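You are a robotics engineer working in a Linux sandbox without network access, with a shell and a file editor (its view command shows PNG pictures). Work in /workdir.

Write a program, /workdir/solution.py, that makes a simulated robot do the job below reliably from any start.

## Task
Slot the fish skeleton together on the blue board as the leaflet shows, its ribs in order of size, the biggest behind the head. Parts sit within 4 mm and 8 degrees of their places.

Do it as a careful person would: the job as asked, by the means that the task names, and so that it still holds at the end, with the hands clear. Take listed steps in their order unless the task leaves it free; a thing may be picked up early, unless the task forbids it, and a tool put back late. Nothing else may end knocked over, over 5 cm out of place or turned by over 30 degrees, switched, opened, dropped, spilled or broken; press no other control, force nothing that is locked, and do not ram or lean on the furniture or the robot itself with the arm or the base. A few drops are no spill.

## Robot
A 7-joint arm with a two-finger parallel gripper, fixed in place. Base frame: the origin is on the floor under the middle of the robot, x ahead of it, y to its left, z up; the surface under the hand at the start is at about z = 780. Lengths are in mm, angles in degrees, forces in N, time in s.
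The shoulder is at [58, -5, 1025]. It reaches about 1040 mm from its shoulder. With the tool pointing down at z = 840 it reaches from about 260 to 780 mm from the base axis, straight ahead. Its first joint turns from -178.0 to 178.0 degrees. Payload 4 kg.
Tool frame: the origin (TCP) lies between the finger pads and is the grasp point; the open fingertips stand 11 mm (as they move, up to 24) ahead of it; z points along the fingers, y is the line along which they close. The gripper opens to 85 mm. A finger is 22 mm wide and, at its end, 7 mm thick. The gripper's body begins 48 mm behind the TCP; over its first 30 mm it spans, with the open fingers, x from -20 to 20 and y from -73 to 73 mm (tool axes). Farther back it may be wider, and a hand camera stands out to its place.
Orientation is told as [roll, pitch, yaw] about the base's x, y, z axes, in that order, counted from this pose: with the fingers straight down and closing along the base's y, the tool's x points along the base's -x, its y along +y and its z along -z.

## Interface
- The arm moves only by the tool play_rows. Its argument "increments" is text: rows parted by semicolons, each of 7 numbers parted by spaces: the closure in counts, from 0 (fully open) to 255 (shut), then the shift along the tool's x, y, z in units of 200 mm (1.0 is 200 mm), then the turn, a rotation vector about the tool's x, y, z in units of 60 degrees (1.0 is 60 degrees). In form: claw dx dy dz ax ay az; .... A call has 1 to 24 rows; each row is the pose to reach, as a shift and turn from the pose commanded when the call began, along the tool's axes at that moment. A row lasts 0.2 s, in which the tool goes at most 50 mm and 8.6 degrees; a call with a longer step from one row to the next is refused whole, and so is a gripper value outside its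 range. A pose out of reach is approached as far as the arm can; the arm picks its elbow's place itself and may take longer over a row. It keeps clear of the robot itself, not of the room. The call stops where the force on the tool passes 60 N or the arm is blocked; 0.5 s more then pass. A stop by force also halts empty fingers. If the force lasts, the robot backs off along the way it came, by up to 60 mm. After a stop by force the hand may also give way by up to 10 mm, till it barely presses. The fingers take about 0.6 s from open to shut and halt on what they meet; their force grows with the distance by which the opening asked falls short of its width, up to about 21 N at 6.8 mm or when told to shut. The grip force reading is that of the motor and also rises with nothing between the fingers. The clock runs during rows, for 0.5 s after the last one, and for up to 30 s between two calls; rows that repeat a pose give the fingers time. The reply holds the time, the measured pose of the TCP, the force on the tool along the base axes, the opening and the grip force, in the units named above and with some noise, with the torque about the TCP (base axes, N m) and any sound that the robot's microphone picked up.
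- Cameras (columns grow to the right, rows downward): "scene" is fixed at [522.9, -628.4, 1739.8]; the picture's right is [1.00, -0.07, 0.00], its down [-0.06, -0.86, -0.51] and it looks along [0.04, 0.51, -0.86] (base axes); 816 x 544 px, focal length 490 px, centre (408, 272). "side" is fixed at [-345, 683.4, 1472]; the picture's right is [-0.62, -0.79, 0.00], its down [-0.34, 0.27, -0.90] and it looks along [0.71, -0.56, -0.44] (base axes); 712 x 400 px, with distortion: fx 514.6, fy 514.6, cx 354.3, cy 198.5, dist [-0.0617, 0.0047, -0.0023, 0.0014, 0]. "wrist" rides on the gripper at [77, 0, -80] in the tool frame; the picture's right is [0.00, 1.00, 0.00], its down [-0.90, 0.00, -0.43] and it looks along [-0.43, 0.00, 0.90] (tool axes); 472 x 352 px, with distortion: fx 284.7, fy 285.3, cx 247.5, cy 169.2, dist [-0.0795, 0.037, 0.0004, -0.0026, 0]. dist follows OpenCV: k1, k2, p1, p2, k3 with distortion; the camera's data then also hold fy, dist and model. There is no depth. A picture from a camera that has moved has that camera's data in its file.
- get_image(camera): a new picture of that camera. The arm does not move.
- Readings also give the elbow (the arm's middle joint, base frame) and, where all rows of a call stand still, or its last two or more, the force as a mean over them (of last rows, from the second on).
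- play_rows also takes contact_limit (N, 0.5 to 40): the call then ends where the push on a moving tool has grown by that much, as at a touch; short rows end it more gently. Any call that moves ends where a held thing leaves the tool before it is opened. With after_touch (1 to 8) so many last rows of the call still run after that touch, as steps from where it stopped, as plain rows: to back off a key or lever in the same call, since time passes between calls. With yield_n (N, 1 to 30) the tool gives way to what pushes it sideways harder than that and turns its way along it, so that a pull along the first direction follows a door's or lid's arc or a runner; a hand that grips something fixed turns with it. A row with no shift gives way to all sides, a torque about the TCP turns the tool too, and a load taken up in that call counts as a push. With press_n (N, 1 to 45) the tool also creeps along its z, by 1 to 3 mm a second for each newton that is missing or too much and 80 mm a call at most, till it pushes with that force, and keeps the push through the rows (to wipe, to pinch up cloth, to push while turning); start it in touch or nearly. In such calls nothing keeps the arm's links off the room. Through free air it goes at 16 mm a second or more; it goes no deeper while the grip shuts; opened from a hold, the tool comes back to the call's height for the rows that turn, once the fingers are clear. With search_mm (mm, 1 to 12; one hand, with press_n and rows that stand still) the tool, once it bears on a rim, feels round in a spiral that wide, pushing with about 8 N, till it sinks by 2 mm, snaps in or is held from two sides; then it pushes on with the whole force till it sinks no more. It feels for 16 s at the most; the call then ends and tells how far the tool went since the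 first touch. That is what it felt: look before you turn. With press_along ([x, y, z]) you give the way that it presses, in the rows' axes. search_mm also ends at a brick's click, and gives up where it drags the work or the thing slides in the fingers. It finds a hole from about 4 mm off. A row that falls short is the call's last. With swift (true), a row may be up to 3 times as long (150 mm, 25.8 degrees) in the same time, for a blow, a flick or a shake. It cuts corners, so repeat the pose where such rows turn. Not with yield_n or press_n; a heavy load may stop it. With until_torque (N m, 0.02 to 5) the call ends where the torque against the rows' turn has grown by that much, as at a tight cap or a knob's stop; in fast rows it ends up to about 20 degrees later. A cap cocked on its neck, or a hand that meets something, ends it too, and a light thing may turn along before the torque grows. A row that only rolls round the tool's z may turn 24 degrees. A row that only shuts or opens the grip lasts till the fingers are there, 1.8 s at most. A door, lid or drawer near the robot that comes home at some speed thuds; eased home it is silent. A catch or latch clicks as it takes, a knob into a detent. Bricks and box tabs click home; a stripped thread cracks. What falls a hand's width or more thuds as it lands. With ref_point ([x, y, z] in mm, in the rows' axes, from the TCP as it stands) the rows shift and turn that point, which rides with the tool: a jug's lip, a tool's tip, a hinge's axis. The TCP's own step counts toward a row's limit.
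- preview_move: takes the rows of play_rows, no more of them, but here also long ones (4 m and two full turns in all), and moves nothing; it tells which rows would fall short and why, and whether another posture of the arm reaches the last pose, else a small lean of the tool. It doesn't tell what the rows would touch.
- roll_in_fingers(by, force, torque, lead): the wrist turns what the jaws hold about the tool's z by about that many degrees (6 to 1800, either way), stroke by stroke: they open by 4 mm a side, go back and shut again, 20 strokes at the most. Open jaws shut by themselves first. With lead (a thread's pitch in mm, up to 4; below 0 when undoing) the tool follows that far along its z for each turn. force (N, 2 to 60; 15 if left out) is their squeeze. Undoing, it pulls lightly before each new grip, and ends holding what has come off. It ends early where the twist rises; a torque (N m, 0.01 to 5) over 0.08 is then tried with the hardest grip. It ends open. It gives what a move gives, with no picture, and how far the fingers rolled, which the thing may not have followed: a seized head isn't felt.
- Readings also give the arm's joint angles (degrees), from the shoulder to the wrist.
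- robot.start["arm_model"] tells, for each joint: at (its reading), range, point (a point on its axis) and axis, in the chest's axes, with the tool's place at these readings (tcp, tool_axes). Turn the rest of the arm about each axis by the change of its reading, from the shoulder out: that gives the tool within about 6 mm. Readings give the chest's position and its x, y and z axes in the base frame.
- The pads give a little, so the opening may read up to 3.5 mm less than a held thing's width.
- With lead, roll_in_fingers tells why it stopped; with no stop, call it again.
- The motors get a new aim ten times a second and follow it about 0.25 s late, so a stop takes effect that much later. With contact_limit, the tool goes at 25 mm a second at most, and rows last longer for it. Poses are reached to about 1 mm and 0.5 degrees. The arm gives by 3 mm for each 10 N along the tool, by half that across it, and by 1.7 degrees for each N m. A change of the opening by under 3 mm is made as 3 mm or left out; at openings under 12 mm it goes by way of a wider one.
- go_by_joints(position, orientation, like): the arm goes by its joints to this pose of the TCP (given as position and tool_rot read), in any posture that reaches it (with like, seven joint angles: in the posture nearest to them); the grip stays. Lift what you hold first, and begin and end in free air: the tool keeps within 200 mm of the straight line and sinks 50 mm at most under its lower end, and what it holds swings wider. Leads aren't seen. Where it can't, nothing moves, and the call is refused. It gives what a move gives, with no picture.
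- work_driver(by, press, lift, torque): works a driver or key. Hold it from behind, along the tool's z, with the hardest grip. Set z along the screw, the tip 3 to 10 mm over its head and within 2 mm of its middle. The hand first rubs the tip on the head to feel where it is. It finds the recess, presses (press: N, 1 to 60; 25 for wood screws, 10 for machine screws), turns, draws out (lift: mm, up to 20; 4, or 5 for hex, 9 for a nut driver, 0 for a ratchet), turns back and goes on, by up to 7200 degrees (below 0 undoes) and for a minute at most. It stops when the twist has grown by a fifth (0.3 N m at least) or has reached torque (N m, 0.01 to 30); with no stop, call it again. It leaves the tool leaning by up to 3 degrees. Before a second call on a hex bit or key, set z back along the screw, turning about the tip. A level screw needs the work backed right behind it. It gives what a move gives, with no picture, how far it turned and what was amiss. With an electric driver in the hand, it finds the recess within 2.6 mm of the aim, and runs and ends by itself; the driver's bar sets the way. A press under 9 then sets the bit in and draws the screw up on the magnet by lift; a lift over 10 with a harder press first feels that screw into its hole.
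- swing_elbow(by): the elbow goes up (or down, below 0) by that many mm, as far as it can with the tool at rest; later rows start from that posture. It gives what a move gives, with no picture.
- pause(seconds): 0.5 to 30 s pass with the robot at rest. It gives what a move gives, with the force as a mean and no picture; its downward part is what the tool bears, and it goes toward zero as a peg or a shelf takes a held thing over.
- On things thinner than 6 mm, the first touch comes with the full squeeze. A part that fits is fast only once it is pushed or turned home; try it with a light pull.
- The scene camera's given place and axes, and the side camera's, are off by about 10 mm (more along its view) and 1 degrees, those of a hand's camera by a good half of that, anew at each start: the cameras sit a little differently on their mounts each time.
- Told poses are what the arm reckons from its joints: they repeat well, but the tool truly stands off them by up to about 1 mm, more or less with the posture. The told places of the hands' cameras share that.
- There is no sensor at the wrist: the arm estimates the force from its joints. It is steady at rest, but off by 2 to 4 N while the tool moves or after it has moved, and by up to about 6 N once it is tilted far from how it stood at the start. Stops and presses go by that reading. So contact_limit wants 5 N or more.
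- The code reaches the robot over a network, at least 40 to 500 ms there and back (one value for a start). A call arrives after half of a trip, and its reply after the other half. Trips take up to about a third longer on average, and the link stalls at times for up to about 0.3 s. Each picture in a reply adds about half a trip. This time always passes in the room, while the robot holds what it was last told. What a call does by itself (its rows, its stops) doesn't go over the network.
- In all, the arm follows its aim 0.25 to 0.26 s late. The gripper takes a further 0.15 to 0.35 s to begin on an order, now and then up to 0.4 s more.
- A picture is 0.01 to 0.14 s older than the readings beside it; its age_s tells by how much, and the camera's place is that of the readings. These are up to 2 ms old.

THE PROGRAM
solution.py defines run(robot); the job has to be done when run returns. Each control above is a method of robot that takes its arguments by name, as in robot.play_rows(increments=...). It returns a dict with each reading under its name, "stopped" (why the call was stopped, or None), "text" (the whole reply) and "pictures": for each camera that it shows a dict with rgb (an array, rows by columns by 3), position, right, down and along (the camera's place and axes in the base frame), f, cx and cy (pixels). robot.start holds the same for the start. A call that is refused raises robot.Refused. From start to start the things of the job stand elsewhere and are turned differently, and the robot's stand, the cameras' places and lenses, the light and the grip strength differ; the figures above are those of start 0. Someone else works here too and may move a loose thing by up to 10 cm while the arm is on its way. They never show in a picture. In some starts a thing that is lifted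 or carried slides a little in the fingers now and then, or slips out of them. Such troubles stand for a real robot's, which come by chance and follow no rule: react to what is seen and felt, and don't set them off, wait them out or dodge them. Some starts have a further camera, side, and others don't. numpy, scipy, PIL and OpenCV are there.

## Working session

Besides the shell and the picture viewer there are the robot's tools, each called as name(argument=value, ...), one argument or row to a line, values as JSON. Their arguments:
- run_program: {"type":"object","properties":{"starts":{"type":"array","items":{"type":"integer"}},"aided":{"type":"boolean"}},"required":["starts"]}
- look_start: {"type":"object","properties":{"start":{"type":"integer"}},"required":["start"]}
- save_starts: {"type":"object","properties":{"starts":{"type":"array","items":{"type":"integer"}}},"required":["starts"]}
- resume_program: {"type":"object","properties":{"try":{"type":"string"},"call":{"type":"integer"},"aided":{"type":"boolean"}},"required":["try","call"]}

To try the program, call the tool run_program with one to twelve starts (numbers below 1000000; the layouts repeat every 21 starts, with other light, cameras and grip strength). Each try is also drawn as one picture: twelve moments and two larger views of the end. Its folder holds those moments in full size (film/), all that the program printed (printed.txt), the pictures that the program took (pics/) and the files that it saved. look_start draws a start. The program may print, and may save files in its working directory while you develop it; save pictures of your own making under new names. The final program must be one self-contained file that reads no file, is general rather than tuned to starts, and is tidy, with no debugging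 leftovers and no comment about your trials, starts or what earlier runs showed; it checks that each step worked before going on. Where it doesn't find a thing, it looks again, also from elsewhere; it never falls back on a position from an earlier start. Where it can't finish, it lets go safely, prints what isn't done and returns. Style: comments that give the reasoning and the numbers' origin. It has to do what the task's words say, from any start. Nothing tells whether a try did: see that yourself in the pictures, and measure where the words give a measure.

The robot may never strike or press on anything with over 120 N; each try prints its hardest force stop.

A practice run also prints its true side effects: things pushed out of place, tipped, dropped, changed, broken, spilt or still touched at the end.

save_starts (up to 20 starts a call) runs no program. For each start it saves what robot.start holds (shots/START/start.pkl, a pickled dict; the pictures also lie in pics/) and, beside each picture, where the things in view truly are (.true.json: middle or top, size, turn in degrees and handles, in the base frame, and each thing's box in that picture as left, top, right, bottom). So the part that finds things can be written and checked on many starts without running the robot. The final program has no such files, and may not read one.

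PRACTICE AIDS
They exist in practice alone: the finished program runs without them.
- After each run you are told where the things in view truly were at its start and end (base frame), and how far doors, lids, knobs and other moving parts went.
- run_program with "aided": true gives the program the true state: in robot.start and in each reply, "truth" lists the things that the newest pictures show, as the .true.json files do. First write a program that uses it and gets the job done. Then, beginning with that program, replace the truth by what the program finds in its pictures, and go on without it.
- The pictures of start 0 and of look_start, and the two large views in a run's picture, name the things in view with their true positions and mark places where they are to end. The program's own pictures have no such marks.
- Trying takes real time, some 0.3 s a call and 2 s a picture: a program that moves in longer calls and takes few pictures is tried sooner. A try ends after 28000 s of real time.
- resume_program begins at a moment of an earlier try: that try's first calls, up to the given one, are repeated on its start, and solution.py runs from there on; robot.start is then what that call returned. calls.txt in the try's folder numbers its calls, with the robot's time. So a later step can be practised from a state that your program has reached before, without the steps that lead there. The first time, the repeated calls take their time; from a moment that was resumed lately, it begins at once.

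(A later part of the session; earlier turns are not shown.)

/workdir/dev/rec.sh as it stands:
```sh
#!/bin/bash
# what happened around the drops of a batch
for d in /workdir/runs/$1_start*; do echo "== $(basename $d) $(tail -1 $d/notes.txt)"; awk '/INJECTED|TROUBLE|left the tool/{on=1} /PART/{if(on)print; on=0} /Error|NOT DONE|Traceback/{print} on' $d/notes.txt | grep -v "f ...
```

run_program(
  starts=[43,46,50,54],
  aided=true,
)

```text
start 43: the program ran to its end; ended at 6129 s after 2192 calls; force stops 0; side effects: none; picture: runs/020_start43/film.png
truly, at the start (base frame, mm): fish backbone middle [772.0, -115.0, 838.0], turned -86.0 degrees; fish rib middle [474.0, 337.0, 833.0], turned -86.0 degrees; fish rib middle [477.0, 299.0, 855.0], turned -86.0 degrees; fish rib middle [480.0, 261.0, 819.0], turned -86.0 degrees; fish rib middle [483.0, 223.0, 842.0], turned -86.0 degrees; fish rib middle [486.0, 185.0, 828.0], turned -86.0 degrees; forked prop middle [559.0, 312.0, 829.0], turned -86.0 degrees; plywood seaweed middle [565.0, 227.0, 821.0], turned -86.0 degrees; fish rib middle [474.0, -432.0, 846.0], turned -65.0 degrees; fish rib middle [490.0, -466.0, 823.0], turned -65.0 degrees; fish rib middle [506.0, -500.0, 851.0], turned -65.0 degrees; fish rib middle [522.0, -535.0, 837.0], turned -65.0 degrees; forked prop middle [553.0, -408.0, 829.0], turned -65.0 degrees; plywood seaweed middle [589.0, -485.0, 821.0], turned -65.0 degrees; blue display board middle [582.0, -100.0, 789.0], turned -90.0 degrees; slotted block middle [527.0, -470.0, 789.0], turned -65.0 degrees
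truly, at the end (base frame, mm): fish backbone middle [583.0, -97.0, 879.0], turned -90.0 degrees; fish rib middle [582.0, -131.0, 878.0], turned -91.0 degrees; fish rib middle [610.0, -150.0, 827.0], turned 176.0 degrees; fish rib middle [582.0, -211.0, 878.0], turned -90.0 degrees; fish rib middle [360.0, -220.0, 783.0], turned -124.0 degrees; fish rib middle [582.0, -157.0, 878.0], turned -91.0 degrees; forked prop middle [583.0, 57.0, 829.0], turned -90.0 degrees; plywood seaweed middle [530.0, -176.0, 821.0], turned -90.0 degrees; fish rib middle [583.0, -49.0, 878.0], turned -90.0 degrees; fish rib middle [582.0, -184.0, 878.0], turned -90.0 degrees; fish rib middle [583.0, -22.0, 878.0], turned -90.0 degrees; fish rib middle [583.0, -103.0, 878.0], turned -90.0 degrees; forked prop middle [582.0, -259.0, 829.0], turned 90.0 degrees; plywood seaweed middle [635.0, -26.0, 821.0], turned -90.0 degrees; blue display board middle [583.0, -101.0, 789.0], turned -90.0 degrees; grooved strip middle [773.0, -119.0, 789.0], turned -86.0 degrees
Setting the rib 1 down right here: there is no free spot on the table for the rib 1.
Not in place: prop, seaweed, rib 1, rib 2, rib 4, rib 8, rib 9.

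start 46: the program ran to its end; ended at 3112 s after 1377 calls; force stops 0; side effects: none; picture: runs/020_start46/film.png
truly, at the start (base frame, mm): fish backbone middle [756.0, -36.0, 838.0], turned -86.0 degrees; fish rib middle [584.0, 422.0, 833.0], turned -101.0 degrees; fish rib middle [577.0, 384.0, 855.0], turned -101.0 degrees; fish rib middle [569.0, 347.0, 819.0], turned -101.0 degrees; fish rib middle [562.0, 310.0, 842.0], turned -101.0 degrees; fish rib middle [554.0, 273.0, 828.0], turned -101.0 degrees; forked prop middle [659.0, 375.0, 829.0], turned -101.0 degrees; plywood seaweed middle [642.0, 292.0, 821.0], turned -101.0 degrees; fish rib middle [596.0, -314.0, 846.0], turned -87.0 degrees; fish rib middle [598.0, -352.0, 823.0], turned -87.0 degrees; fish rib middle [600.0, -390.0, 851.0], turned -87.0 degrees; fish rib middle [602.0, -428.0, 837.0], turned -87.0 degrees; forked prop middle [679.0, -322.0, 829.0], turned -87.0 degrees; plywood seaweed middle [683.0, -407.0, 821.0], turned -87.0 degrees; blue display board middle [582.0, 0.0, 789.0], turned -90.0 degrees; slotted block middle [601.0, 341.0, 789.0], turned -101.0 degrees
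truly, at the end (base frame, mm): fish backbone middle [581.0, 3.0, 879.0], turned -90.0 degrees; fish rib middle [581.0, -30.0, 878.0], turned -90.0 degrees; fish rib middle [581.0, 105.0, 878.0], turned -90.0 degrees; fish rib middle [582.0, -111.0, 878.0], turned -90.0 degrees; fish rib middle [581.0, 24.0, 878.0], turned -90.0 degrees; fish rib middle [581.0, -57.0, 878.0], turned -90.0 degrees; forked prop middle [580.0, 157.0, 829.0], turned 90.0 degrees; plywood seaweed middle [529.0, -77.0, 821.0], turned 90.0 degrees; fish rib middle [581.0, 51.0, 878.0], turned -90.0 degrees; fish rib middle [581.0, -84.0, 878.0], turned -90.0 degrees; fish rib middle [581.0, 78.0, 878.0], turned -90.0 degrees; fish rib middle [581.0, -3.0, 878.0], turned -90.0 degrees; forked prop middle [582.0, -159.0, 829.0], turned -90.0 degrees; plywood seaweed middle [632.0, 74.0, 821.0], turned 90.0 degrees; blue display board middle [581.0, -1.0, 789.0], turned -90.0 degrees; grooved strip middle [757.0, -40.0, 789.0], turned -86.0 degrees
The skeleton is complete.

start 50: the program ran to its end; ended at 1744 s after 239 calls; force stops 0; side effects: none; picture: runs/020_start50/film.png
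truly, at the start (base frame, mm): fish backbone middle [724.0, -202.0, 838.0], turned -95.0 degrees; fish rib middle [550.0, 226.0, 833.0], turned -54.0 degrees; fish rib middle [573.0, 195.0, 855.0], turned -54.0 degrees; fish rib middle [595.0, 164.0, 819.0], turned -54.0 degrees; fish rib middle [618.0, 134.0, 842.0], turned -54.0 degrees; fish rib middle [640.0, 103.0, 828.0], turned -54.0 degrees; forked prop middle [634.0, 249.0, 829.0], turned -54.0 degrees; plywood seaweed middle [685.0, 181.0, 821.0], turned -54.0 degrees; fish rib middle [439.0, -511.0, 846.0], turned -78.0 degrees; fish rib middle [447.0, -548.0, 823.0], turned -78.0 degrees; fish rib middle [455.0, -585.0, 851.0], turned -78.0 degrees; fish rib middle [462.0, -622.0, 837.0], turned -78.0 degrees; forked prop middle [522.0, -506.0, 829.0], turned -78.0 degrees; plywood seaweed middle [539.0, -589.0, 821.0], turned -78.0 degrees; blue display board middle [582.0, -200.0, 789.0], turned -90.0 degrees; grooved strip middle [723.0, -206.0, 789.0], turned -95.0 degrees
truly, at the end (base frame, mm): fish backbone middle [724.0, -202.0, 838.0], turned -95.0 degrees; fish rib middle [550.0, 226.0, 833.0], turned -54.0 degrees; fish rib middle [573.0, 195.0, 855.0], turned -54.0 degrees; fish rib middle [595.0, 164.0, 819.0], turned -54.0 degrees; fish rib middle [618.0, 134.0, 842.0], turned -54.0 degrees; fish rib middle [640.0, 103.0, 828.0], turned -54.0 degrees; forked prop middle [613.0, -232.0, 801.0], turned 110.0 degrees; plywood seaweed middle [685.0, 181.0, 821.0], turned -54.0 degrees; fish rib middle [439.0, -511.0, 846.0], turned -78.0 degrees; fish rib middle [447.0, -548.0, 823.0], turned -78.0 degrees; fish rib middle [455.0, -585.0, 851.0], turned -78.0 degrees; fish rib middle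 [462.0, -622.0, 837.0], turned -78.0 degrees; forked prop middle [522.0, -506.0, 829.0], turned -78.0 degrees; plywood seaweed middle [539.0, -589.0, 821.0], turned -78.0 degrees; blue display board middle [582.0, -200.0, 789.0], turned -90.0 degrees; grooved strip middle [724.0, -206.0, 789.0], turned -95.0 degrees
Setting the prop down right here: there is no free spot on the table for the prop.
Not in place: prop, prop, seaweed, seaweed, backbone, rib 1, rib 2, rib 3, rib 4, rib 5, rib 6, rib 7, rib 8, rib 9.

start 54: the program ran to its end; ended at 1122 s after 495 calls; force stops 0; side effects: none; picture: runs/020_start54/film.png
truly, at the start (base frame, mm): fish backbone middle [758.0, -90.0, 838.0], turned -94.0 degrees; fish rib middle [608.0, 358.0, 833.0], turned -120.0 degrees; fish rib middle [589.0, 325.0, 855.0], turned -120.0 degrees; fish rib middle [570.0, 292.0, 819.0], turned -120.0 degrees; fish rib middle [551.0, 259.0, 842.0], turned -120.0 degrees; fish rib middle [532.0, 227.0, 828.0], turned -120.0 degrees; forked prop middle [663.0, 290.0, 829.0], turned -120.0 degrees; plywood seaweed middle [621.0, 216.0, 821.0], turned -120.0 degrees; fish rib middle [585.0, -392.0, 846.0], turned -128.0 degrees; fish rib middle [562.0, -422.0, 823.0], turned -128.0 degrees; fish rib middle [539.0, -452.0, 851.0], turned -128.0 degrees; fish rib middle [516.0, -482.0, 837.0], turned -128.0 degrees; forked prop middle [643.0, -451.0, 829.0], turned -128.0 degrees; plywood seaweed middle [591.0, -519.0, 821.0], turned -128.0 degrees; blue display board middle [582.0, -100.0, 789.0], turned -90.0 degrees; slotted block middle [576.0, -457.0, 789.0], turned -128.0 degrees
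truly, at the end (base frame, mm): fish backbone middle [583.0, -92.0, 879.0], turned -90.0 degrees; fish rib middle [583.0, -125.0, 878.0], turned -90.0 degrees; fish rib middle [583.0, 10.0, 878.0], turned -90.0 degrees; fish rib middle [583.0, -206.0, 878.0], turned -90.0 degrees; fish rib middle [583.0, -71.0, 878.0], turned -90.0 degrees; fish rib middle [583.0, -152.0, 878.0], turned -90.0 degrees; forked prop middle [583.0, 62.0, 829.0], turned -90.0 degrees; plywood seaweed middle [531.0, -171.0, 821.0], turned 90.0 degrees; fish rib middle [583.0, -44.0, 878.0], turned -90.0 degrees; fish rib middle [583.0, -179.0, 878.0], turned -90.0 degrees; fish rib middle [583.0, -17.0, 878.0], turned -90.0 degrees; fish rib middle [583.0, -98.0, 878.0], turned -90.0 degrees; forked prop middle [583.0, -254.0, 829.0], turned -90.0 degrees; plywood seaweed middle [635.0, -21.0, 821.0], turned -90.0 degrees; blue display board middle [583.0, -96.0, 789.0], turned -90.0 degrees; grooved strip middle [757.0, -95.0, 789.0], turned -94.0 degrees
The skeleton is complete.
```

```bash
cd /workdir; dev/rec.sh 020 > /tmp/r.txt; wc -l /tmp/r.txt; grep -n == /tmp/r.txt; sed -n '/== 020_start50/,/== 020_start54/p' /tmp/r.txt | head -30; sed -n '/== 020_start54/,$p' /tmp/r.txt | head -70
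```

```text
728 /tmp/r.txt
1:== 020_start43 real time 8463 s, cpu 1745 s
399:== 020_start46 real time 3946 s, cpu 225 s
624:== 020_start50 real time 4592 s, cpu 2777 s
689:== 020_start54 real time 1570 s, cpu 88 s
== 020_start50 real time 4592 s, cpu 2777 s
 [46] INJECTED ['prop', 'travel', 0.65]
 [46] TRUTH LEFT forked prop at [603. -8. 802.] yaw -45.0 tilt 70 [780.0, 825.0]
 [47] TRUTH MOVED forked prop [603. -8. 802.] -45.0 -> [602. -3. 797.] -90.0 tilt 72
[65 150s] FOUND prop [602.6 1.84 799.36] [602.15 -3.06 797.16] [ 0.05 -0.94 0.33] [-0.02 0.32 0.95] 0.81 (0.79, 0.79, 0.81, 0.79, 0.79, 0.79)
[65 150s] grip prop edges [ 0. -0.74 -0.67] [ 0. 0.67 -0.74] 0 (21.46, 8.00, board)
[73 172s] in hand [ 0.82 0.63 -1.92] [0. 0. 0.] [ 1.05 -1.36 0.93] 0.89
 [75] INJECTED ['prop', 'travel', 0.97]
 [75] TRUTH LEFT forked prop at [ 637. -338. 801.] yaw 171.0 tilt 90 [798.0, 804.0]
[98 229s] FOUND prop [ 638.96 -338.22 801.33] [ 637.54 -337.82 802. ] [ 0.99 -0.15 -0. ] [-0.01 -0.04 -1. ] 0.77 (0.72, 0.77, 0.72, 0.55, 0.72, 0.76)
 TRUTH leaflet [ 956. -224. 913.] -83.0
[153 358s] not found seaweed [857.79 -63.23 818.32] [863.72 -71.98 812.4 ] [ 0.08 0.99 -0.07] [-0.99 0.07 -0.11] 0.71 (0.40, 0.44, 0.71, 0.51)
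[153 358s] not found seaweed [857.79 -63.23 818.32] [862.92 -65.46 814.24] [ 0.03 1. -0.05] [-1. 0.03 -0.05] 0.51 (0.40, 0.44, 0.71, 0.51)
[153 358s] not found seaweed [857.79 -63.23 818.32] [859.95 -67.1 824.39] [ 0.1 -0.79 -0.6 ] [-0.97 0.06 -0.25] 0.44 (0.40, 0.44, 0.71, 0.51)
[177 412s] grip prop edges [0. 0.98 0.17] [ 0. -0.17 0.98] 0 (74.36, 5.85, None)
[186 439s] TROUBLE there is no free spot on the table for the prop
[187 470s] TROUBLE there is no free spot on the table for the prop
[188 502s] TROUBLE there is no free spot on the table for the prop
[189 533s] TROUBLE there is no free spot on the table for the prop
[190 564s] TROUBLE there is no free spot on the table for the prop
[191 595s] TROUBLE there is no free spot on the table for the prop
[192 626s] TROUBLE there is no free spot on the table for the prop
[193 657s] TROUBLE there is no free spot on the table for the prop
[194 688s] TROUBLE there is no free spot on the table for the prop
[195 720s] TROUBLE there is no free spot on the table for the prop
[196 751s] TROUBLE there is no free spot on the table for the prop
[197 782s] TROUBLE there is no free spot on the table for the prop
[200 816s] PART prop
[200 816s] TROUBLE there is no free spot on the table for the prop
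[201 847s] TROUBLE there is no free spot on the table for the prop
== 020_start54 real time 1570 s, cpu 88 s
 [46] INJECTED ['prop', 'travel', 0.23]
 [46] TRUTH LEFT forked prop at [643. 253. 828.] yaw -120.0 tilt 49 [797.0, 860.0]
[61 136s] FOUND prop [639.99 251.58 820.14] [642.97 254.37 827.35] [-0.39 -0.66 0.65] [0.33 0.56 0.76] 0.94 (0.90, 0.94, 0.94, 0.69, 0.38, 0.33)
[61 136s] grip prop edges [ 0. -0.17 -0.98] [ 0. 0.98 -0.17] 0 (17.88, 7.17, board)
[67 155s] in hand [ 0. -0.19 -3.88] [0. 0. 0.] [-0.81 0.89 0.03] 0.80
[70 161s] in hand [ 0. -0.19 -3.88] [0.62 0.37 0.52] [-0.17 -0.99 0.28] 0.72
[73 169s] in hand [ 0. -0.19 -3.88] [ 0.64 -0.23 -0.25] [-0.04 -0.04 -0.02] 0.79
[75 174s] entered 0.00 6.92 (-1.20, 3.60, 1.00) False
[76 176s] pushed -2.08 (-2.00, 2.10, 1.20) False
 [77] TRUTH LEFT forked prop at [582. 58. 830.] yaw -90.0 tilt 1 [785.0, 874.0]
[83 191s] PART prop
 [266] INJECTED ['rib 4', 'travel', 0.22]
 [266] TRUTH LEFT fish rib 113 at [537. 234. 852.] yaw -122.0 tilt 22 [798.0, 905.0]
 [266] TRUTH MOVED fish rib 86 [532. 227. 828.] -120.0 -> [530. 225. 828.] -121.0 tilt 3
[289 630s] FOUND rib 4 [535.41 237.06 846.84] [537.32 235.26 851.92] [-0.2 -0.32 0.93] [-0.49 -0.78 -0.38] 0.93 (0.93, 0.36, 0.22, 0.20, 0.41, 0.47, 0
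[289 630s] FOUND rib 7 [519.45 239.07 820.2 ] [529.76 226.78 826.84] [ 0.03 0.05 -1. ] [-0.52 -0.85 -0.06] 0.71 (0.53, 0.71, 0.17, 0.60)
[289 630s] grip rib 4 faces [-0.1 0. -0.99] [-0.99 0. 0.1 ] 0.00 (6.17, 7.33, board)
 [296] TRUTH MOVED fish rib 86 [530. 225. 828.] -121.0 -> [531. 228. 828.] -121.0 tilt 0
[303 670s] entered 0.00 64.08 (0.90, 0.70, 1.00) False
[304 674s] pushed 0.28 (-2.00, 1.20, 4.70) False
 [305] TRUTH LEFT fish rib 113 at [584. -71. 878.] yaw -90.0 tilt 0 [821.0, 934.0]
[308 680s] PART rib 5
 [382] INJECTED ['rib 7', 'travel', 0.44]
 [382] TRUTH LEFT fish rib 86 at [480. 122. 790.] yaw 45.0 tilt 88 [785.0, 795.0]
 [383] TRUTH MOVED fish rib 86 [480. 122. 790.] 45.0 -> [479. 122. 783.] -105.0 tilt 90
[401 908s] FOUND rib 7 [478.83 123.41 789.65] [478.14 121.77 781.36] [-0.5 -0.87 -0. ] [-0. 0. -1.] 1.00 (1.00, 1.00, 1.00, 0.15, 1.00, 1.00)
[401 908s] grip rib 7 edges [ 0. 0.74 -0.67] [0. 0.67 0.74] 0 (59.45, 3.38, block of 4 ribs)
[420 969s] entered 0.00 13.70 (-0.70, -0.50, 3.20) True
[422 975s] gauged 0.90
[424 978s] entered 0 12.60 (0.30, 3.20, 2.80) True
[426 982s] entered 0.70 6.80 (0.80, 1.90, 2.40) False
[427 984s] pushed -0.40 (-0.50, 3.10, 7.20) False
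 [428] TRUTH LEFT fish rib 86 at [ 538. -453. 828.] yaw -127.0 tilt 0 [785.0, 871.0]
[432 994s] grip rib 7 faces [ 0. -0. -1.] [1. 0. 0.] 0.00 (5.19, 8.00, board)
[446 1023s] entered 0.00 50.22 (1.40, 1.80, 3.50) False
[447 1026s] pushed -0.08 (-0.70, 1.60, 7.20) False
 [448] TRUTH LEFT fish rib 86 at [ 583. -152. 878.] yaw -90.0 tilt 0 [835.0, 921.0]
[451 1032s] PART rib 8
[495 1122s] NOT DONE ()
```

```bash
cd /workdir; sed -n '1,398p' /tmp/r.txt | grep -v "no free spot\|in hand\|not found" | cut -c1-135 | head -215
```

```text
== 020_start43 real time 8463 s, cpu 1745 s
 [86] INJECTED ['seaweed', 'travel', 0.5]
 [86] TRUTH LEFT plywood seaweed at [669. 220. 803.] yaw -135.0 tilt 75 [771.0, 836.0]
 [87] TRUTH MOVED plywood seaweed [669. 220. 803.] -135.0 -> [676. 225. 802.] -133.0 tilt 73
[114 237s] FOUND seaweed [679.04 226.89 799.27] [676.32 224.1 800.94] [-0.65 -0.7 0.3 ] [-0.73 0.68 -0.01] 0.99 (0.99, 0.99, 0.92, 0.47
[114 237s] grip seaweed faces [-0.69 0. -0.72] [-0.72 0. 0.69] 0.00 (15.29, 8.00, board)
[129 283s] entered 0.00 10.39 (-3.20, 1.80, -1.60) True
[131 287s] gauged -0.01
[133 290s] entered 0 7.30 (-3.30, 1.10, -0.80) False
[134 291s] pushed -0.00 (-4.20, 5.10, 1.70) False
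 [135] TRUTH LEFT plywood seaweed at [ 530. -176. 821.] yaw -90.0 tilt 0 [785.0, 857.0]
[138 298s] PART seaweed
 [167] INJECTED ['backbone', 'travel', 0.5]
 [167] TRUTH LEFT fish backbone at [ 665. -126. 801.] yaw -102.0 tilt 90 [798.0, 804.0]
 [167] TRUTH MOVED plywood seaweed [634. -26. 821.] -90.0 -> [634. -23. 822.] -90.0 tilt 6
[184 393s] FOUND backbone [ 671.65 -107.98 804.13] [ 665.4 -126.35 801.63] [-0.98 0.2 0. ] [0. 0. 1.] 0.84 (0.83, 0.84, 0.49, 0.29, 0.2
[184 393s] grip backbone edges [ 0.42 -0.91 0. ] [-0.91 -0.42 0. ] 0 (57.37, 4.14, board)
 [190] TRUTH MOVED plywood seaweed [634. -23. 822.] -90.0 -> [634. -25. 821.] -90.0 tilt 0
 [195] TRUTH IN HAND fish backbone [25.26 -1.33 13.32] -> [20.69 -0.8 17.05] yaw 91.0 tilt 1
[202 442s] entered 0.00 39.18 (0.50, 0.80, -7.30) False
[203 445s] pushed 19.98 (1.50, 0.90, -4.60) True
 [204] TRUTH MOVED forked prop [583. 58. 830.] -90.0 -> [582. 56. 829.] -90.0 tilt 1
 [204] TRUTH MOVED plywood seaweed [ 530. -176. 821.] -90.0 -> [ 530. -178. 821.] -90.0 tilt 0
 [204] TRUTH MOVED forked prop [ 582. -259. 830.] -90.0 -> [ 584. -260. 830.] -90.0 tilt 3
 [204] TRUTH MOVED plywood seaweed [634. -25. 821.] -90.0 -> [634. -27. 821.] -90.0 tilt 0
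 [204] TRUTH MOVED blue display board [ 582. -100. 789.] -90.0 -> [ 582. -102. 789.] -90.0 tilt 0
 [204] TEXT ['mean force: [1.41, 1.44, 0.07]', 'the tool went since the first touch: [0.8, -0.4, -0.2]']
[204 463s] searched 19.88 (0.20, 1.00, 0.70)
 [205] TRUTH MOVED forked prop [ 584. -260. 830.] -90.0 -> [ 582. -261. 829.] -90.0 tilt 0
[205 465s] TROUBLE the backbone didn't go home
[213 477s] entered 0.00 38.18 (0.00, 1.00, -6.00) False
[214 481s] pushed 16.08 (1.10, 1.70, -5.70) True
 [215] TRUTH MOVED forked prop [582. 56. 829.] -90.0 -> [581. 58. 830.] -90.0 tilt 3
 [215] TRUTH MOVED forked prop [ 582. -261. 829.] -90.0 -> [ 582. -258. 829.] -90.0 tilt 3
[215 486s] searched 8.38 (1.40, 0.80, -4.20)
 [216] TRUTH MOVED plywood seaweed [ 530. -178. 821.] -90.0 -> [ 532. -178. 821.] -90.0 tilt 0
 [216] TRUTH MOVED forked prop [ 582. -258. 829.] -90.0 -> [ 584. -259. 829.] -90.0 tilt 3
 [216] TEXT ['mean force: [0.83, 1.39, 0.3]', 'the tool went since the first touch: [0.1, -0.5, -0.5]']
[216 503s] searched 7.78 (2.30, 1.40, 1.30)
 [217] TRUTH LEFT fish backbone at [ 586. -101. 890.] yaw 92.0 tilt 4 [824.0, 957.0]
[271 631s] FOUND backbone [581.81 36.96 875.08] [ 586.21 -102.25 890.16] [-0.02 0.07 1. ] [-1. -0.03 -0.02] 0.81 (0.81, 0.19, 0.20, 0.2
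[271 631s] grip backbone faces [ 0.03 -0. -1. ] [1. 0. 0.03] 0.00 (3.95, 8.00, board)
 [277] TRUTH MOVED forked prop [581. 58. 830.] -90.0 -> [582. 56. 830.] -90.0 tilt 0
 [277] TRUTH MOVED forked prop [ 584. -259. 829.] -90.0 -> [ 584. -261. 842.] -90.0 tilt 3
 [278] TRUTH MOVED forked prop [ 584. -261. 842.] -90.0 -> [ 583. -216. 801.] -88.0 tilt 90
[286 669s] entered 0.00 38.64 (-0.70, 1.40, 0.00) False
 [287] TRUTH MOVED forked prop [582. 56. 830.] -90.0 -> [583. 55. 829.] -90.0 tilt 2
[287 672s] pushed -1.06 (-0.40, 2.50, 0.00) False
 [288] TRUTH LEFT fish backbone at [ 583. -103. 866.] yaw -90.0 tilt 5 [797.0, 936.0]
[322 744s] FOUND backbone [584.33 -77.82 863.5 ] [ 583.13 -104.1 865.4 ] [ 0.01 -0.08 1. ] [ 1. 0. -0.01] 0.92 (0.92, 0.28, 0.23, 0.22)
[322 744s] grip backbone faces [-0.03 -0. -1. ] [ 1. 0. -0.03] 0.00 (4.84, 8.00, board)
 [329] TRUTH MOVED forked prop [583. 55. 829.] -90.0 -> [582. 56. 830.] -90.0 tilt 0
[336 779s] entered 0.00 38.50 (-1.50, 1.60, -0.40) False
[337 782s] pushed -1.90 (0.10, 0.40, -0.30) False
 [338] TRUTH LEFT fish backbone at [ 583. -103. 866.] yaw -90.0 tilt 5 [797.0, 936.0]
 [338] TRUTH MOVED forked prop [582. 56. 830.] -90.0 -> [582. 54. 830.] -90.0 tilt 3
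[370 848s] FOUND backbone [ 583.6 -183.37 833.54] [ 582.78 -104.06 865.66] [-0.01 -0.08 1. ] [1. 0.01 0.01] 0.91 (0.91, 0.17, 0.09, 0.1
[370 848s] grip backbone faces [ 0. -0. -1.] [1. 0. 0.] 0.00 (4.10, 8.00, board)
 [378] TRUTH MOVED forked prop [582. 54. 830.] -90.0 -> [583. 56. 829.] -90.0 tilt 0
[384 879s] entered 0.00 38.72 (-1.20, 1.10, -0.70) False
[385 882s] pushed -1.78 (-0.40, 0.50, 2.10) False
 [386] TRUTH LEFT fish backbone at [ 583. -103. 866.] yaw -90.0 tilt 5 [797.0, 936.0]
 [386] TRUTH MOVED forked prop [583. 56. 829.] -90.0 -> [583. 54. 830.] -90.0 tilt 3
[418 946s] FOUND backbone [ 582.94 -213.34 825.2 ] [ 582.35 -104.09 865.91] [-0. -0.08 1. ] [ 1. -0. 0.] 0.96 (0.96, 0.14, 0.17, 0.12)
[418 946s] grip backbone faces [ 0. -0. -1.] [1. 0. 0.] 0.00 (4.50, 8.00, board)
 [425] TRUTH MOVED forked prop [583. 54. 830.] -90.0 -> [583. 56. 830.] -90.0 tilt 0
[432 976s] entered 0.00 39.04 (-1.70, -0.40, 0.10) False
[433 979s] pushed -1.36 (1.60, 0.80, 1.00) False
 [434] TRUTH LEFT fish backbone at [ 583. -103. 866.] yaw -90.0 tilt 5 [797.0, 936.0]
 [434] TRUTH MOVED forked prop [583. 56. 830.] -90.0 -> [583. 54. 830.] -90.0 tilt 3
[490 1105s] FOUND backbone [583.35 -34.01 859.53] [ 583.2 -104.64 865.59] [-0. -0.09 1. ] [1. 0. 0.] 0.88 (0.88, 0.29, 0.13, 0.22)
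[490 1105s] grip backbone faces [-0.07 -0. -1. ] [ 1. 0. -0.07] 0.00 (5.06, 8.00, board)
 [498] TRUTH LEFT fish backbone at [ 584. -104. 876.] yaw -89.0 tilt 8 [797.0, 955.0]
 [498] TRUTH MOVED forked prop [583. 54. 830.] -90.0 -> [582. 57. 830.] -90.0 tilt 2
[517 1164s] FOUND prop [ 583.26 -217.04 804.35] [ 583.18 -217.16 799.9 ] [ 0. 1. -0.] [0.01 0. 1. ] 0.80 (0.74, 0.79, 0.71, 0.80, 0.80,
[573 1306s] FOUND backbone [ 583.34 -121.17 869.66] [ 583.44 -104.64 875. ] [-0. -0.13 0.99] [1. 0.01 0.01] 0.91 (0.91, 0.90, 0.85, 0.8
[573 1306s] grip backbone faces [ 0.07 -0. -1. ] [1. 0. 0.07] 0.00 (5.70, 8.00, board)
 [580] TRUTH MOVED forked prop [582. 57. 830.] -90.0 -> [582. 56. 830.] -89.0 tilt 0
 [581] TRUTH IN HAND fish backbone [6.78 0.31 6. ] -> [9.04 0.63 7.21] yaw -90.0 tilt 2
[587 1338s] entered 0.00 39.16 (-2.00, 0.90, -2.00) False
 [588] TRUTH MOVED forked prop [582. 56. 830.] -89.0 -> [582. 59. 829.] -90.0 tilt 5
[588 1341s] pushed -1.34 (-2.20, 0.70, 2.70) False
 [589] TRUTH LEFT fish backbone at [ 583. -102. 876.] yaw -90.0 tilt 8 [797.0, 955.0]
 [589] TRUTH MOVED forked prop [582. 59. 829.] -90.0 -> [582. 58. 830.] -90.0 tilt 3
[610 1379s] FOUND backbone [583.15 -77.5 871.63] [ 582.82 -102.69 875.81] [-0. -0.13 0.99] [1. 0. 0.] 0.94 (0.94, 0.28, 0.35, 0.92)
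[610 1379s] grip backbone faces [ 0.03 -0. -1. ] [1. 0. 0.03] 0.00 (5.28, 8.00, board)
 [617] TRUTH MOVED forked prop [582. 58. 830.] -90.0 -> [582. 53. 830.] -90.0 tilt 4
 [618] TRUTH MOVED forked prop [582. 53. 830.] -90.0 -> [582. 56. 829.] -90.0 tilt 0
 [624] TRUTH MOVED forked prop [582. 56. 829.] -90.0 -> [582. 58. 829.] -90.0 tilt 3
[624 1414s] entered 0.00 39.64 (-0.20, 0.00, -0.70) False
 [625] TRUTH IN HAND fish backbone [12.15 -0.04 33.91] -> [10.56 0.29 35.69] yaw -90.0 tilt 8
[625 1416s] pushed 25.54 (-1.10, 3.00, -0.10) True
 [626] TRUTH MOVED forked prop [582. 58. 829.] -90.0 -> [583. 51. 830.] -90.0 tilt 6
[626 1430s] searched 14.14 (0.00, 2.40, 0.80)
 [627] TRUTH IN HAND fish backbone [10.56 0.29 35.69] -> [10.77 0.08 32.59] yaw -89.0 tilt 5
 [627] TRUTH MOVED plywood seaweed [634. -27. 821.] -90.0 -> [634. -25. 821.] -89.0 tilt 0
 [627] TEXT ['mean force: [-1.02, 1.61, 5.3]', 'the tool went since the first touch: [-0.3, 0.8, -1.6]']
[627 1447s] searched 12.24 (-1.90, 5.30, 5.40)
[628 1449s] pressed 12.14 (-2.30, 5.40, 9.50)
 [629] TRUTH LEFT fish backbone at [ 587. -102. 866.] yaw -88.0 tilt 5 [797.0, 936.0]
 [629] TRUTH MOVED forked prop [583. 51. 830.] -90.0 -> [581. 55. 830.] -89.0 tilt 4
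[663 1521s] FOUND backbone [ 592.86 -280.01 840.58] [ 586.78 -102.71 865.62] [ 0.01 -0.08 1. ] [ 1. 0.03 -0.01] 0.98 (0.98, 0.16, 0.11,
[663 1521s] grip backbone faces [-0.03 0. -1. ] [-1. 0. 0.03] 0.00 (4.39, 8.00, board)
 [669] TRUTH MOVED forked prop [581. 55. 830.] -89.0 -> [581. 56. 830.] -89.0 tilt 1
[676 1547s] entered 0.00 39.32 (0.10, 1.70, -2.60) False
[677 1550s] pushed -1.08 (0.50, 0.60, 1.00) False
 [678] TRUTH LEFT fish backbone at [ 584. -102. 866.] yaw -89.0 tilt 5 [797.0, 936.0]
 [678] TRUTH MOVED forked prop [581. 56. 830.] -89.0 -> [581. 55. 830.] -89.0 tilt 3
[745 1704s] FOUND backbone [582.67 -22.9 865.21] [ 584.37 -103.62 866.07] [-0.01 -0.09 1. ] [1. 0.02 0.01] 0.92 (0.92, 0.27, 0.31, 0.23
[745 1704s] grip backbone faces [ 0. 0. -1.] [-1. 0. 0.] 0.00 (5.01, 8.00, board)
 [751] TRUTH MOVED forked prop [581. 55. 830.] -89.0 -> [581. 57. 830.] -89.0 tilt 1
[758 1731s] entered 0.00 38.27 (-2.70, -1.00, -1.20) False
[759 1734s] pushed -1.43 (0.70, 1.10, 1.80) False
 [760] TRUTH LEFT fish backbone at [ 583. -102. 866.] yaw -89.0 tilt 5 [797.0, 936.0]
 [760] TRUTH MOVED forked prop [581. 57. 830.] -89.0 -> [581. 55. 830.] -89.0 tilt 3
[780 1774s] FOUND backbone [583.56 -84.45 860.58] [ 583.39 -102.82 866.01] [-0. -0.08 1. ] [1. 0.02 0. ] 0.97 (0.97, 0.63, 0.38, 0.38)
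[780 1774s] grip backbone faces [ 0. -0. -1.] [1. 0. 0.] 0.00 (2.18, 8.00, board)
 [787] TRUTH MOVED forked prop [581. 55. 830.] -89.0 -> [581. 57. 829.] -89.0 tilt 0
[794 1807s] entered 0.00 38.45 (-0.60, -0.30, -1.20) False
[795 1810s] pushed -1.45 (-0.50, 1.70, -0.40) False
 [796] TRUTH LEFT fish backbone at [ 583. -102. 866.] yaw -89.0 tilt 5 [797.0, 936.0]
 [796] TRUTH MOVED forked prop [581. 57. 829.] -89.0 -> [581. 55. 830.] -89.0 tilt 3
[830 1882s] FOUND backbone [583.41 -66.57 862.33] [ 583.18 -102.6 866.14] [-0. -0.08 1. ] [1. 0.01 0. ] 0.90 (0.90, 0.43, 0.35, 0.16)
[830 1882s] grip backbone faces [ 0.03 -0. -1. ] [1. 0. 0.03] 0.00 (5.00, 8.00, board)
 [837] TRUTH MOVED forked prop [581. 55. 830.] -89.0 -> [581. 57. 830.] -90.0 tilt 1
[844 1915s] entered 0.00 38.65 (1.00, 0.50, -1.40) False
[845 1918s] pushed -1.25 (-2.10, 1.60, 0.20) False
 [846] TRUTH LEFT fish backbone at [ 582. -102. 866.] yaw -90.0 tilt 5 [797.0, 936.0]
 [846] TRUTH MOVED forked prop [581. 57. 830.] -90.0 -> [581. 55. 830.] -89.0 tilt 3
[865 1956s] PART prop
[894 2061s] TROUBLE the fingers met something beside the prop
[924 2120s] FOUND backbone [ 432.13 -116.65 796.65] [ 432.24 -101.35 782.58] [1. 0. 0.01] [-0.01 0. 1. ] 0.94 (0.94, 0.45, 0.45, 0.45, 
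[957 2194s] FOUND prop [857.95 -4.37 816.13] [858.03 -3.31 817.58] [ 0.16 -0.8 -0.57] [ 0.88 -0.15 0.45] 0.59 (0.54, 0.45, 0.59, 0.51)
[957 2194s] grip prop faces [ 0.71 -0. 0.71] [-0.71 0. 0.71] 0.00 (72.14, 8.00, None)
 [962] TRUTH MOVED leaflet [ 950. -154. 913.] -84.0 -> [ 962. -156. 913.] -87.0 tilt 0
[964 2220s] TROUBLE the fingers didn't get the prop
[1001 2297s] FOUND prop [582.04 56.76 828.89] [581.12 55.71 828.38] [ 0.01 -0.01 1. ] [ 0.03 -1. -0.01] 0.97 (0.97, 0.93, 0.96, 0.84)
[1001 2297s] PART prop
[1032 2367s] FOUND backbone [ 592.63 -222.51 806.37] [ 431.13 -101.09 782.18] [ 1. 0. -0.01] [ 0.01 -0. 1. ] 0.95 (0.95, 0.18, 0.16, 0.
[1032 2367s] FOUND prop [ 593.51 -222.65 803.97] [ 593.82 -216.07 801.19] [0.12 0.99 0.01] [ 0.01 0.01 -1. ] 0.96 (0.96, 0.96, 0.94, 0.
[1032 2367s] grip prop edges [ 0. 0.74 -0.67] [ 0. -0.67 -0.74] 0 (27.37, 3.48, board)
[1051 2423s] entered 0.00 6.60 (-3.10, 1.00, -2.20) False
[1052 2425s] pushed -1.50 (-2.70, 2.10, -1.30) False
 [1053] TRUTH LEFT forked prop at [ 585. -260. 830.] yaw 91.0 tilt 1 [785.0, 874.0]
[1057 2435s] PART seaweed
[1118 2598s] TROUBLE the rib 1 didn't go home
 [1123] TRUTH MOVED fish backbone [581. -97. 879.] -90.0 -> [583. -97. 879.] -90.0 tilt 2
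 [1123] TRUTH MOVED forked prop [582. 57. 830.] -90.0 -> [584. 57. 830.] -90.0 tilt 0
 [1126] TRUTH MOVED fish backbone [583. -97. 879.] -90.0 -> [583. -97. 879.] -90.0 tilt 0
[1126 2607s] entered 0.00 77.87 (0.50, 2.50, -1.40) False
[1127 2610s] pushed 37.47 (0.60, 2.50, -0.30) True
 [1128] TRUTH IN HAND fish rib 140 [ 0.1 -0.61 88.5 ] -> [ 1.07 3.16 87.41] yaw -89.0 tilt 2
 [1128] TEXT ['mean force: [-0.62, 1.61, 4.98]', 'the tool went since the first touch: [0.0, 0.8, -0.5]']
[1128 2628s] searched 36.57 (-1.40, 0.40, 4.70)
[1129 2629s] pressed 36.47 (-2.40, 1.00, 9.50)
[1130 2632s] TROUBLE the rib 1 didn't go home
[1131 2633s] lay down [473.5 -13.68 872.51] [-0.19 -0.72 -0.67]
 [1136] TRUTH LEFT fish rib 140 at [454. -86. 814.] yaw 75.0 tilt 63 [780.0, 848.0]
 [1137] TRUTH MOVED fish rib 140 [454. -86. 814.] 75.0 -> [454. -86. 812.] 75.0 tilt 65
 [1138] TRUTH MOVED fish rib 140 [454. -86. 812.] 75.0 -> [455. -81. 783.] -113.0 tilt 90
[1150 2686s] FOUND rib 1 [456.48 -81.55 798.53] [455.4 -81.36 782.26] [ 0.26 0.97 -0. ] [-0. 0. 1.] 0.98 (0.98, 0.98, 0.97, 0.96, 0.98,
[1150 2686s] grip rib 1 edges [ 0. -0.74 -0.67] [ 0. -0.67 0.74] 0 (31.89, 3.40, board)
[1159 2712s] lay down [460. -44.87 802.4 ] [ 0. 0.67 -0.74]
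 [1165] TRUTH LEFT fish rib 140 at [460. -40. 783.] yaw 86.0 tilt 90 [780.0, 786.0]
[1176 2755s] FOUND rib 1 [460.15 -43.26 796.27] [459.6 -41.67 782.49] [ 0. -1. -0.] [-0. -0. 1.] 0.98 (0.96, 0.95, 0.97, 0.98, 0.96, 0.
[1176 2755s] grip rib 1 edges [ 0. -0.74 -0.67] [ 0. -0.67 0.74] 0 (31.28, 3.40, board)
[1186 2786s] lay down [441.22 -64.56 801.8 ] [-0.17 0.65 -0.74]
 [1191] TRUTH LEFT fish rib 140 at [440. -59. 783.] yaw 101.0 tilt 90 [780.0, 786.0]
[1202 2823s] FOUND rib 1 [439.48 -61.76 794.84] [439.8 -60.33 782.23] [ 0.26 -0.96 0. ] [-0. 0. 1.] 0.99 (0.98, 0.95, 0.99, 0.97, 0.99)
[1202 2823s] grip rib 1 edges [ 0. -0.74 -0.67] [ 0. -0.67 0.74] 0 (30.05, 3.40, board)
[1212 2853s] lay down [ 438.96 -103.89 802.4 ] [ 0.17 0.65 -0.74]
 [1217] TRUTH LEFT fish rib 140 at [440. -98. 783.] yaw 71.0 tilt 90 [780.0, 786.0]
[1228 2888s] FOUND rib 1 [440.72 -99.69 796.5 ] [440.17 -98.87 782.69] [-0.26 -0.97 -0. ] [-0.01 -0. 1. ] 0.98 (0.96, 0.96, 0.97, 0.95,
[1228 2888s] grip rib 1 edges [ 0. -0.74 -0.67] [ 0. -0.67 0.74] 0 (31.32, 3.40, board)
[1238 2920s] lay down [421.29 -75.2 802.5 ] [-0.18 -0.65 -0.74]
 [1244] TRUTH LEFT fish rib 140 at [419. -81. 783.] yaw -109.0 tilt 90 [780.0, 786.0]
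[1256 2971s] FOUND rib 1 [420.08 -80.76 796.53] [419.13 -80.94 782.43] [ 0.26 0.97 -0. ] [-0. 0. 1.] 0.96 (0.96, 0.96, 0.96, 0.92, 0.96
[1256 2971s] grip rib 1 edges [ 0. -0.74 -0.67] [ 0. -0.67 0.74] 0 (29.04, 3.40, board)
[1265 2996s] lay down [441.39 -54.81 801.9 ] [-0.17 -0.65 -0.74]
 [1270] TRUTH LEFT fish rib 140 at [440. -60. 783.] yaw -109.0 tilt 90 [780.0, 786.0]
[1282 3038s] FOUND rib 1 [440.44 -59.15 796.42] [439.97 -59.87 782.21] [ 0.25 0.97 -0. ] [-0. 0. 1.] 0.97 (0.97, 0.95, 0.95, 0.83, 0.97
[1282 3038s] grip rib 1 edges [ 0. -0.74 -0.67] [ 0. -0.67 0.74] 0 (30.04, 3.40, board)
[1291 3063s] lay down [422.41 -55.83 802.3 ] [-0.33 -0.58 -0.74]
 [1296] TRUTH LEFT fish rib 140 at [420. -60. 783.] yaw -124.0 tilt 90 [780.0, 786.0]
[1308 3104s] FOUND rib 1 [420.63 -59.65 795.39] [420.38 -60.27 782.63] [ 0.5 0.87 -0. ] [-0. 0. 1.] 0.97 (0.97, 0.96, 0.97, 0.96, 0.97,
[1308 3104s] grip rib 1 edges [ 0. -0.74 -0.67] [ 0. -0.67 0.74] 0 (31.85, 3.40, board)
[1317 3130s] lay down [402.15 -43.74 802.6 ] [-0.33 0.58 -0.75]
 [1323] TRUTH LEFT fish rib 140 at [400. -39. 783.] yaw 116.0 tilt 90 [780.0, 786.0]
[1332 3171s] FOUND rib 1 [399.39 -41.27 793.44] [399.91 -40.47 782.36] [ 0.5 -0.87 0. ] [ 0. -0. -1.] 0.99 (0.99, 0.99, 0.99, 0.99)
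[1332 3171s] grip rib 1 edges [ 0. 0.74 -0.67] [0. 0.67 0.74] 0 (30.56, 3.40, board)
[1342 3200s] lay down [437.69 -44. 802.4 ] [ 0.34 0.58 -0.74]
 [1347] TRUTH LEFT fish rib 140 at [441. -39. 783.] yaw 56.0 tilt 90 [780.0, 786.0]
[1358 3237s] FOUND rib 1 [440.15 -40.2 795.2 ] [440.73 -39.97 782.77] [-0.5 -0.87 -0. ] [-0.01 0. 1. ] 0.96 (0.94, 0.96, 0.94, 0.96)
[1358 3237s] grip rib 1 edges [ 0. -0.74 -0.67] [ 0. -0.67 0.74] 0 (33.20, 3.37, board)
[1368 3269s] lay down [ 445.65 -101.1 802.3 ] [-0.17 0.65 -0.74]
 [1373] TRUTH LEFT fish rib 140 at [440. -78. 783.] yaw 101.0 tilt 90 [780.0, 786.0]
[1384 3306s] FOUND rib 1 [439.11 -80.37 794.64] [439.6 -79.53 782.51] [ 0.26 -0.97 0. ] [-0. 0. 1.] 0.99 (0.99, 0.99, 0.98, 0.81, 0.99,
[1384 3306s] grip rib 1 edges [ 0. -0.74 -0.67] [ 0. -0.67 0.74] 0 (31.11, 3.40, board)
[1394 3336s] lay down [ 441.31 -104.91 803.1 ] [-0.17 0.65 -0.74]
 [1395] TRUTH IN HAND fish rib 140 [ 8.42 0.07 19.45] -> [ 6.45 0.44 22.96] yaw 100.0 tilt 92
 [1399] TRUTH LEFT fish rib 140 at [439. -94. 783.] yaw 101.0 tilt 90 [780.0, 786.0]
[1410 3372s] FOUND rib 1 [438.5 -96.28 794.36] [438.87 -95.41 782.47] [ 0.25 -0.97 0. ] [-0. 0. 1.] 0.97 (0.97, 0.96, 0.96, 0.97, 0.96)
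[1410 3372s] grip rib 1 edges [ 0. -0.74 -0.67] [ 0. -0.67 0.74] 0 (32.78, 3.40, board)
[1420 3401s] lay down [460. -84.85 802. ] [ 0. 0.67 -0.74]
 [1425] TRUTH LEFT fish rib 140 at [460. -79. 783.] yaw 86.0 tilt 90 [780.0, 786.0]
[1426 3420s] PART rib 2
[1484 3566s] TROUBLE the rib 4 didn't go home
 [1491] TRUTH MOVED fish rib 122 [584. -50. 878.] -90.0 -> [583. -48. 878.] -90.0 tilt 0
 [1491] TRUTH MOVED fish rib 131 [584. -23. 878.] -90.0 -> [583. -21. 878.] -90.0 tilt 0
 [1492] TRUTH MOVED fish backbone [583. -96. 879.] -90.0 -> [581. -96. 879.] -90.0 tilt 1
 [1492] TRUTH MOVED fish rib 122 [583. -48. 878.] -90.0 -> [581. -49. 878.] -90.0 tilt 1
[1492 3576s] entered 0.00 64.57 (-1.10, 0.50, -1.80) False
 [1493] TRUTH MOVED fish rib 122 [581. -49. 878.] -90.0 -> [583. -49. 878.] -90.0 tilt 0
[1493 3580s] pushed 19.97 (-2.50, 0.40, -1.30) True
 [1494] TRUTH MOVED fish rib 131 [583. -21. 878.] -90.0 -> [583. -23. 878.] -90.0 tilt 0
```

```bash
cd /workdir; ls; wc -l src/*; cat build.sh; cat dev/inject.json 2>/dev/null | head -c 600
```

```text
build.sh
dev
fish.py
fish_v1.py
mont.py
pics
runs
shots
solution.py
solution_v2b.py
src
src_v1
src_v2a
src_v2b
start0
states
tab.py
tmp.png
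    70 src/00_head.py
   120 src/10_shape.py
    69 src/20_kit.py
   208 src/30_view.py
   219 src/40_arm.py
   307 src/50_find.py
   355 src/55_scene.py
   361 src/58_plan.py
   309 src/60_job.py
  2018 total
#!/bin/bash
cd /workdir; cat src/*.py > fish.py
{"43": [["backbone", "travel", 0.5], ["seaweed", "travel", 0.5], ["rib 5", "travel", 0.65]], "46": [["prop", "travel", 0.77], ["rib 2", "travel", 0.27], ["rib 8", "down", 0.59]], "50": [["prop", "travel", 0.65], ["rib 1", "travel", 0.88], ["prop", "travel", 0.97]], "54": [["rib 7", "travel", 0.44], ["prop", "travel", 0.23], ["rib 4", "travel", 0.22]]}
```

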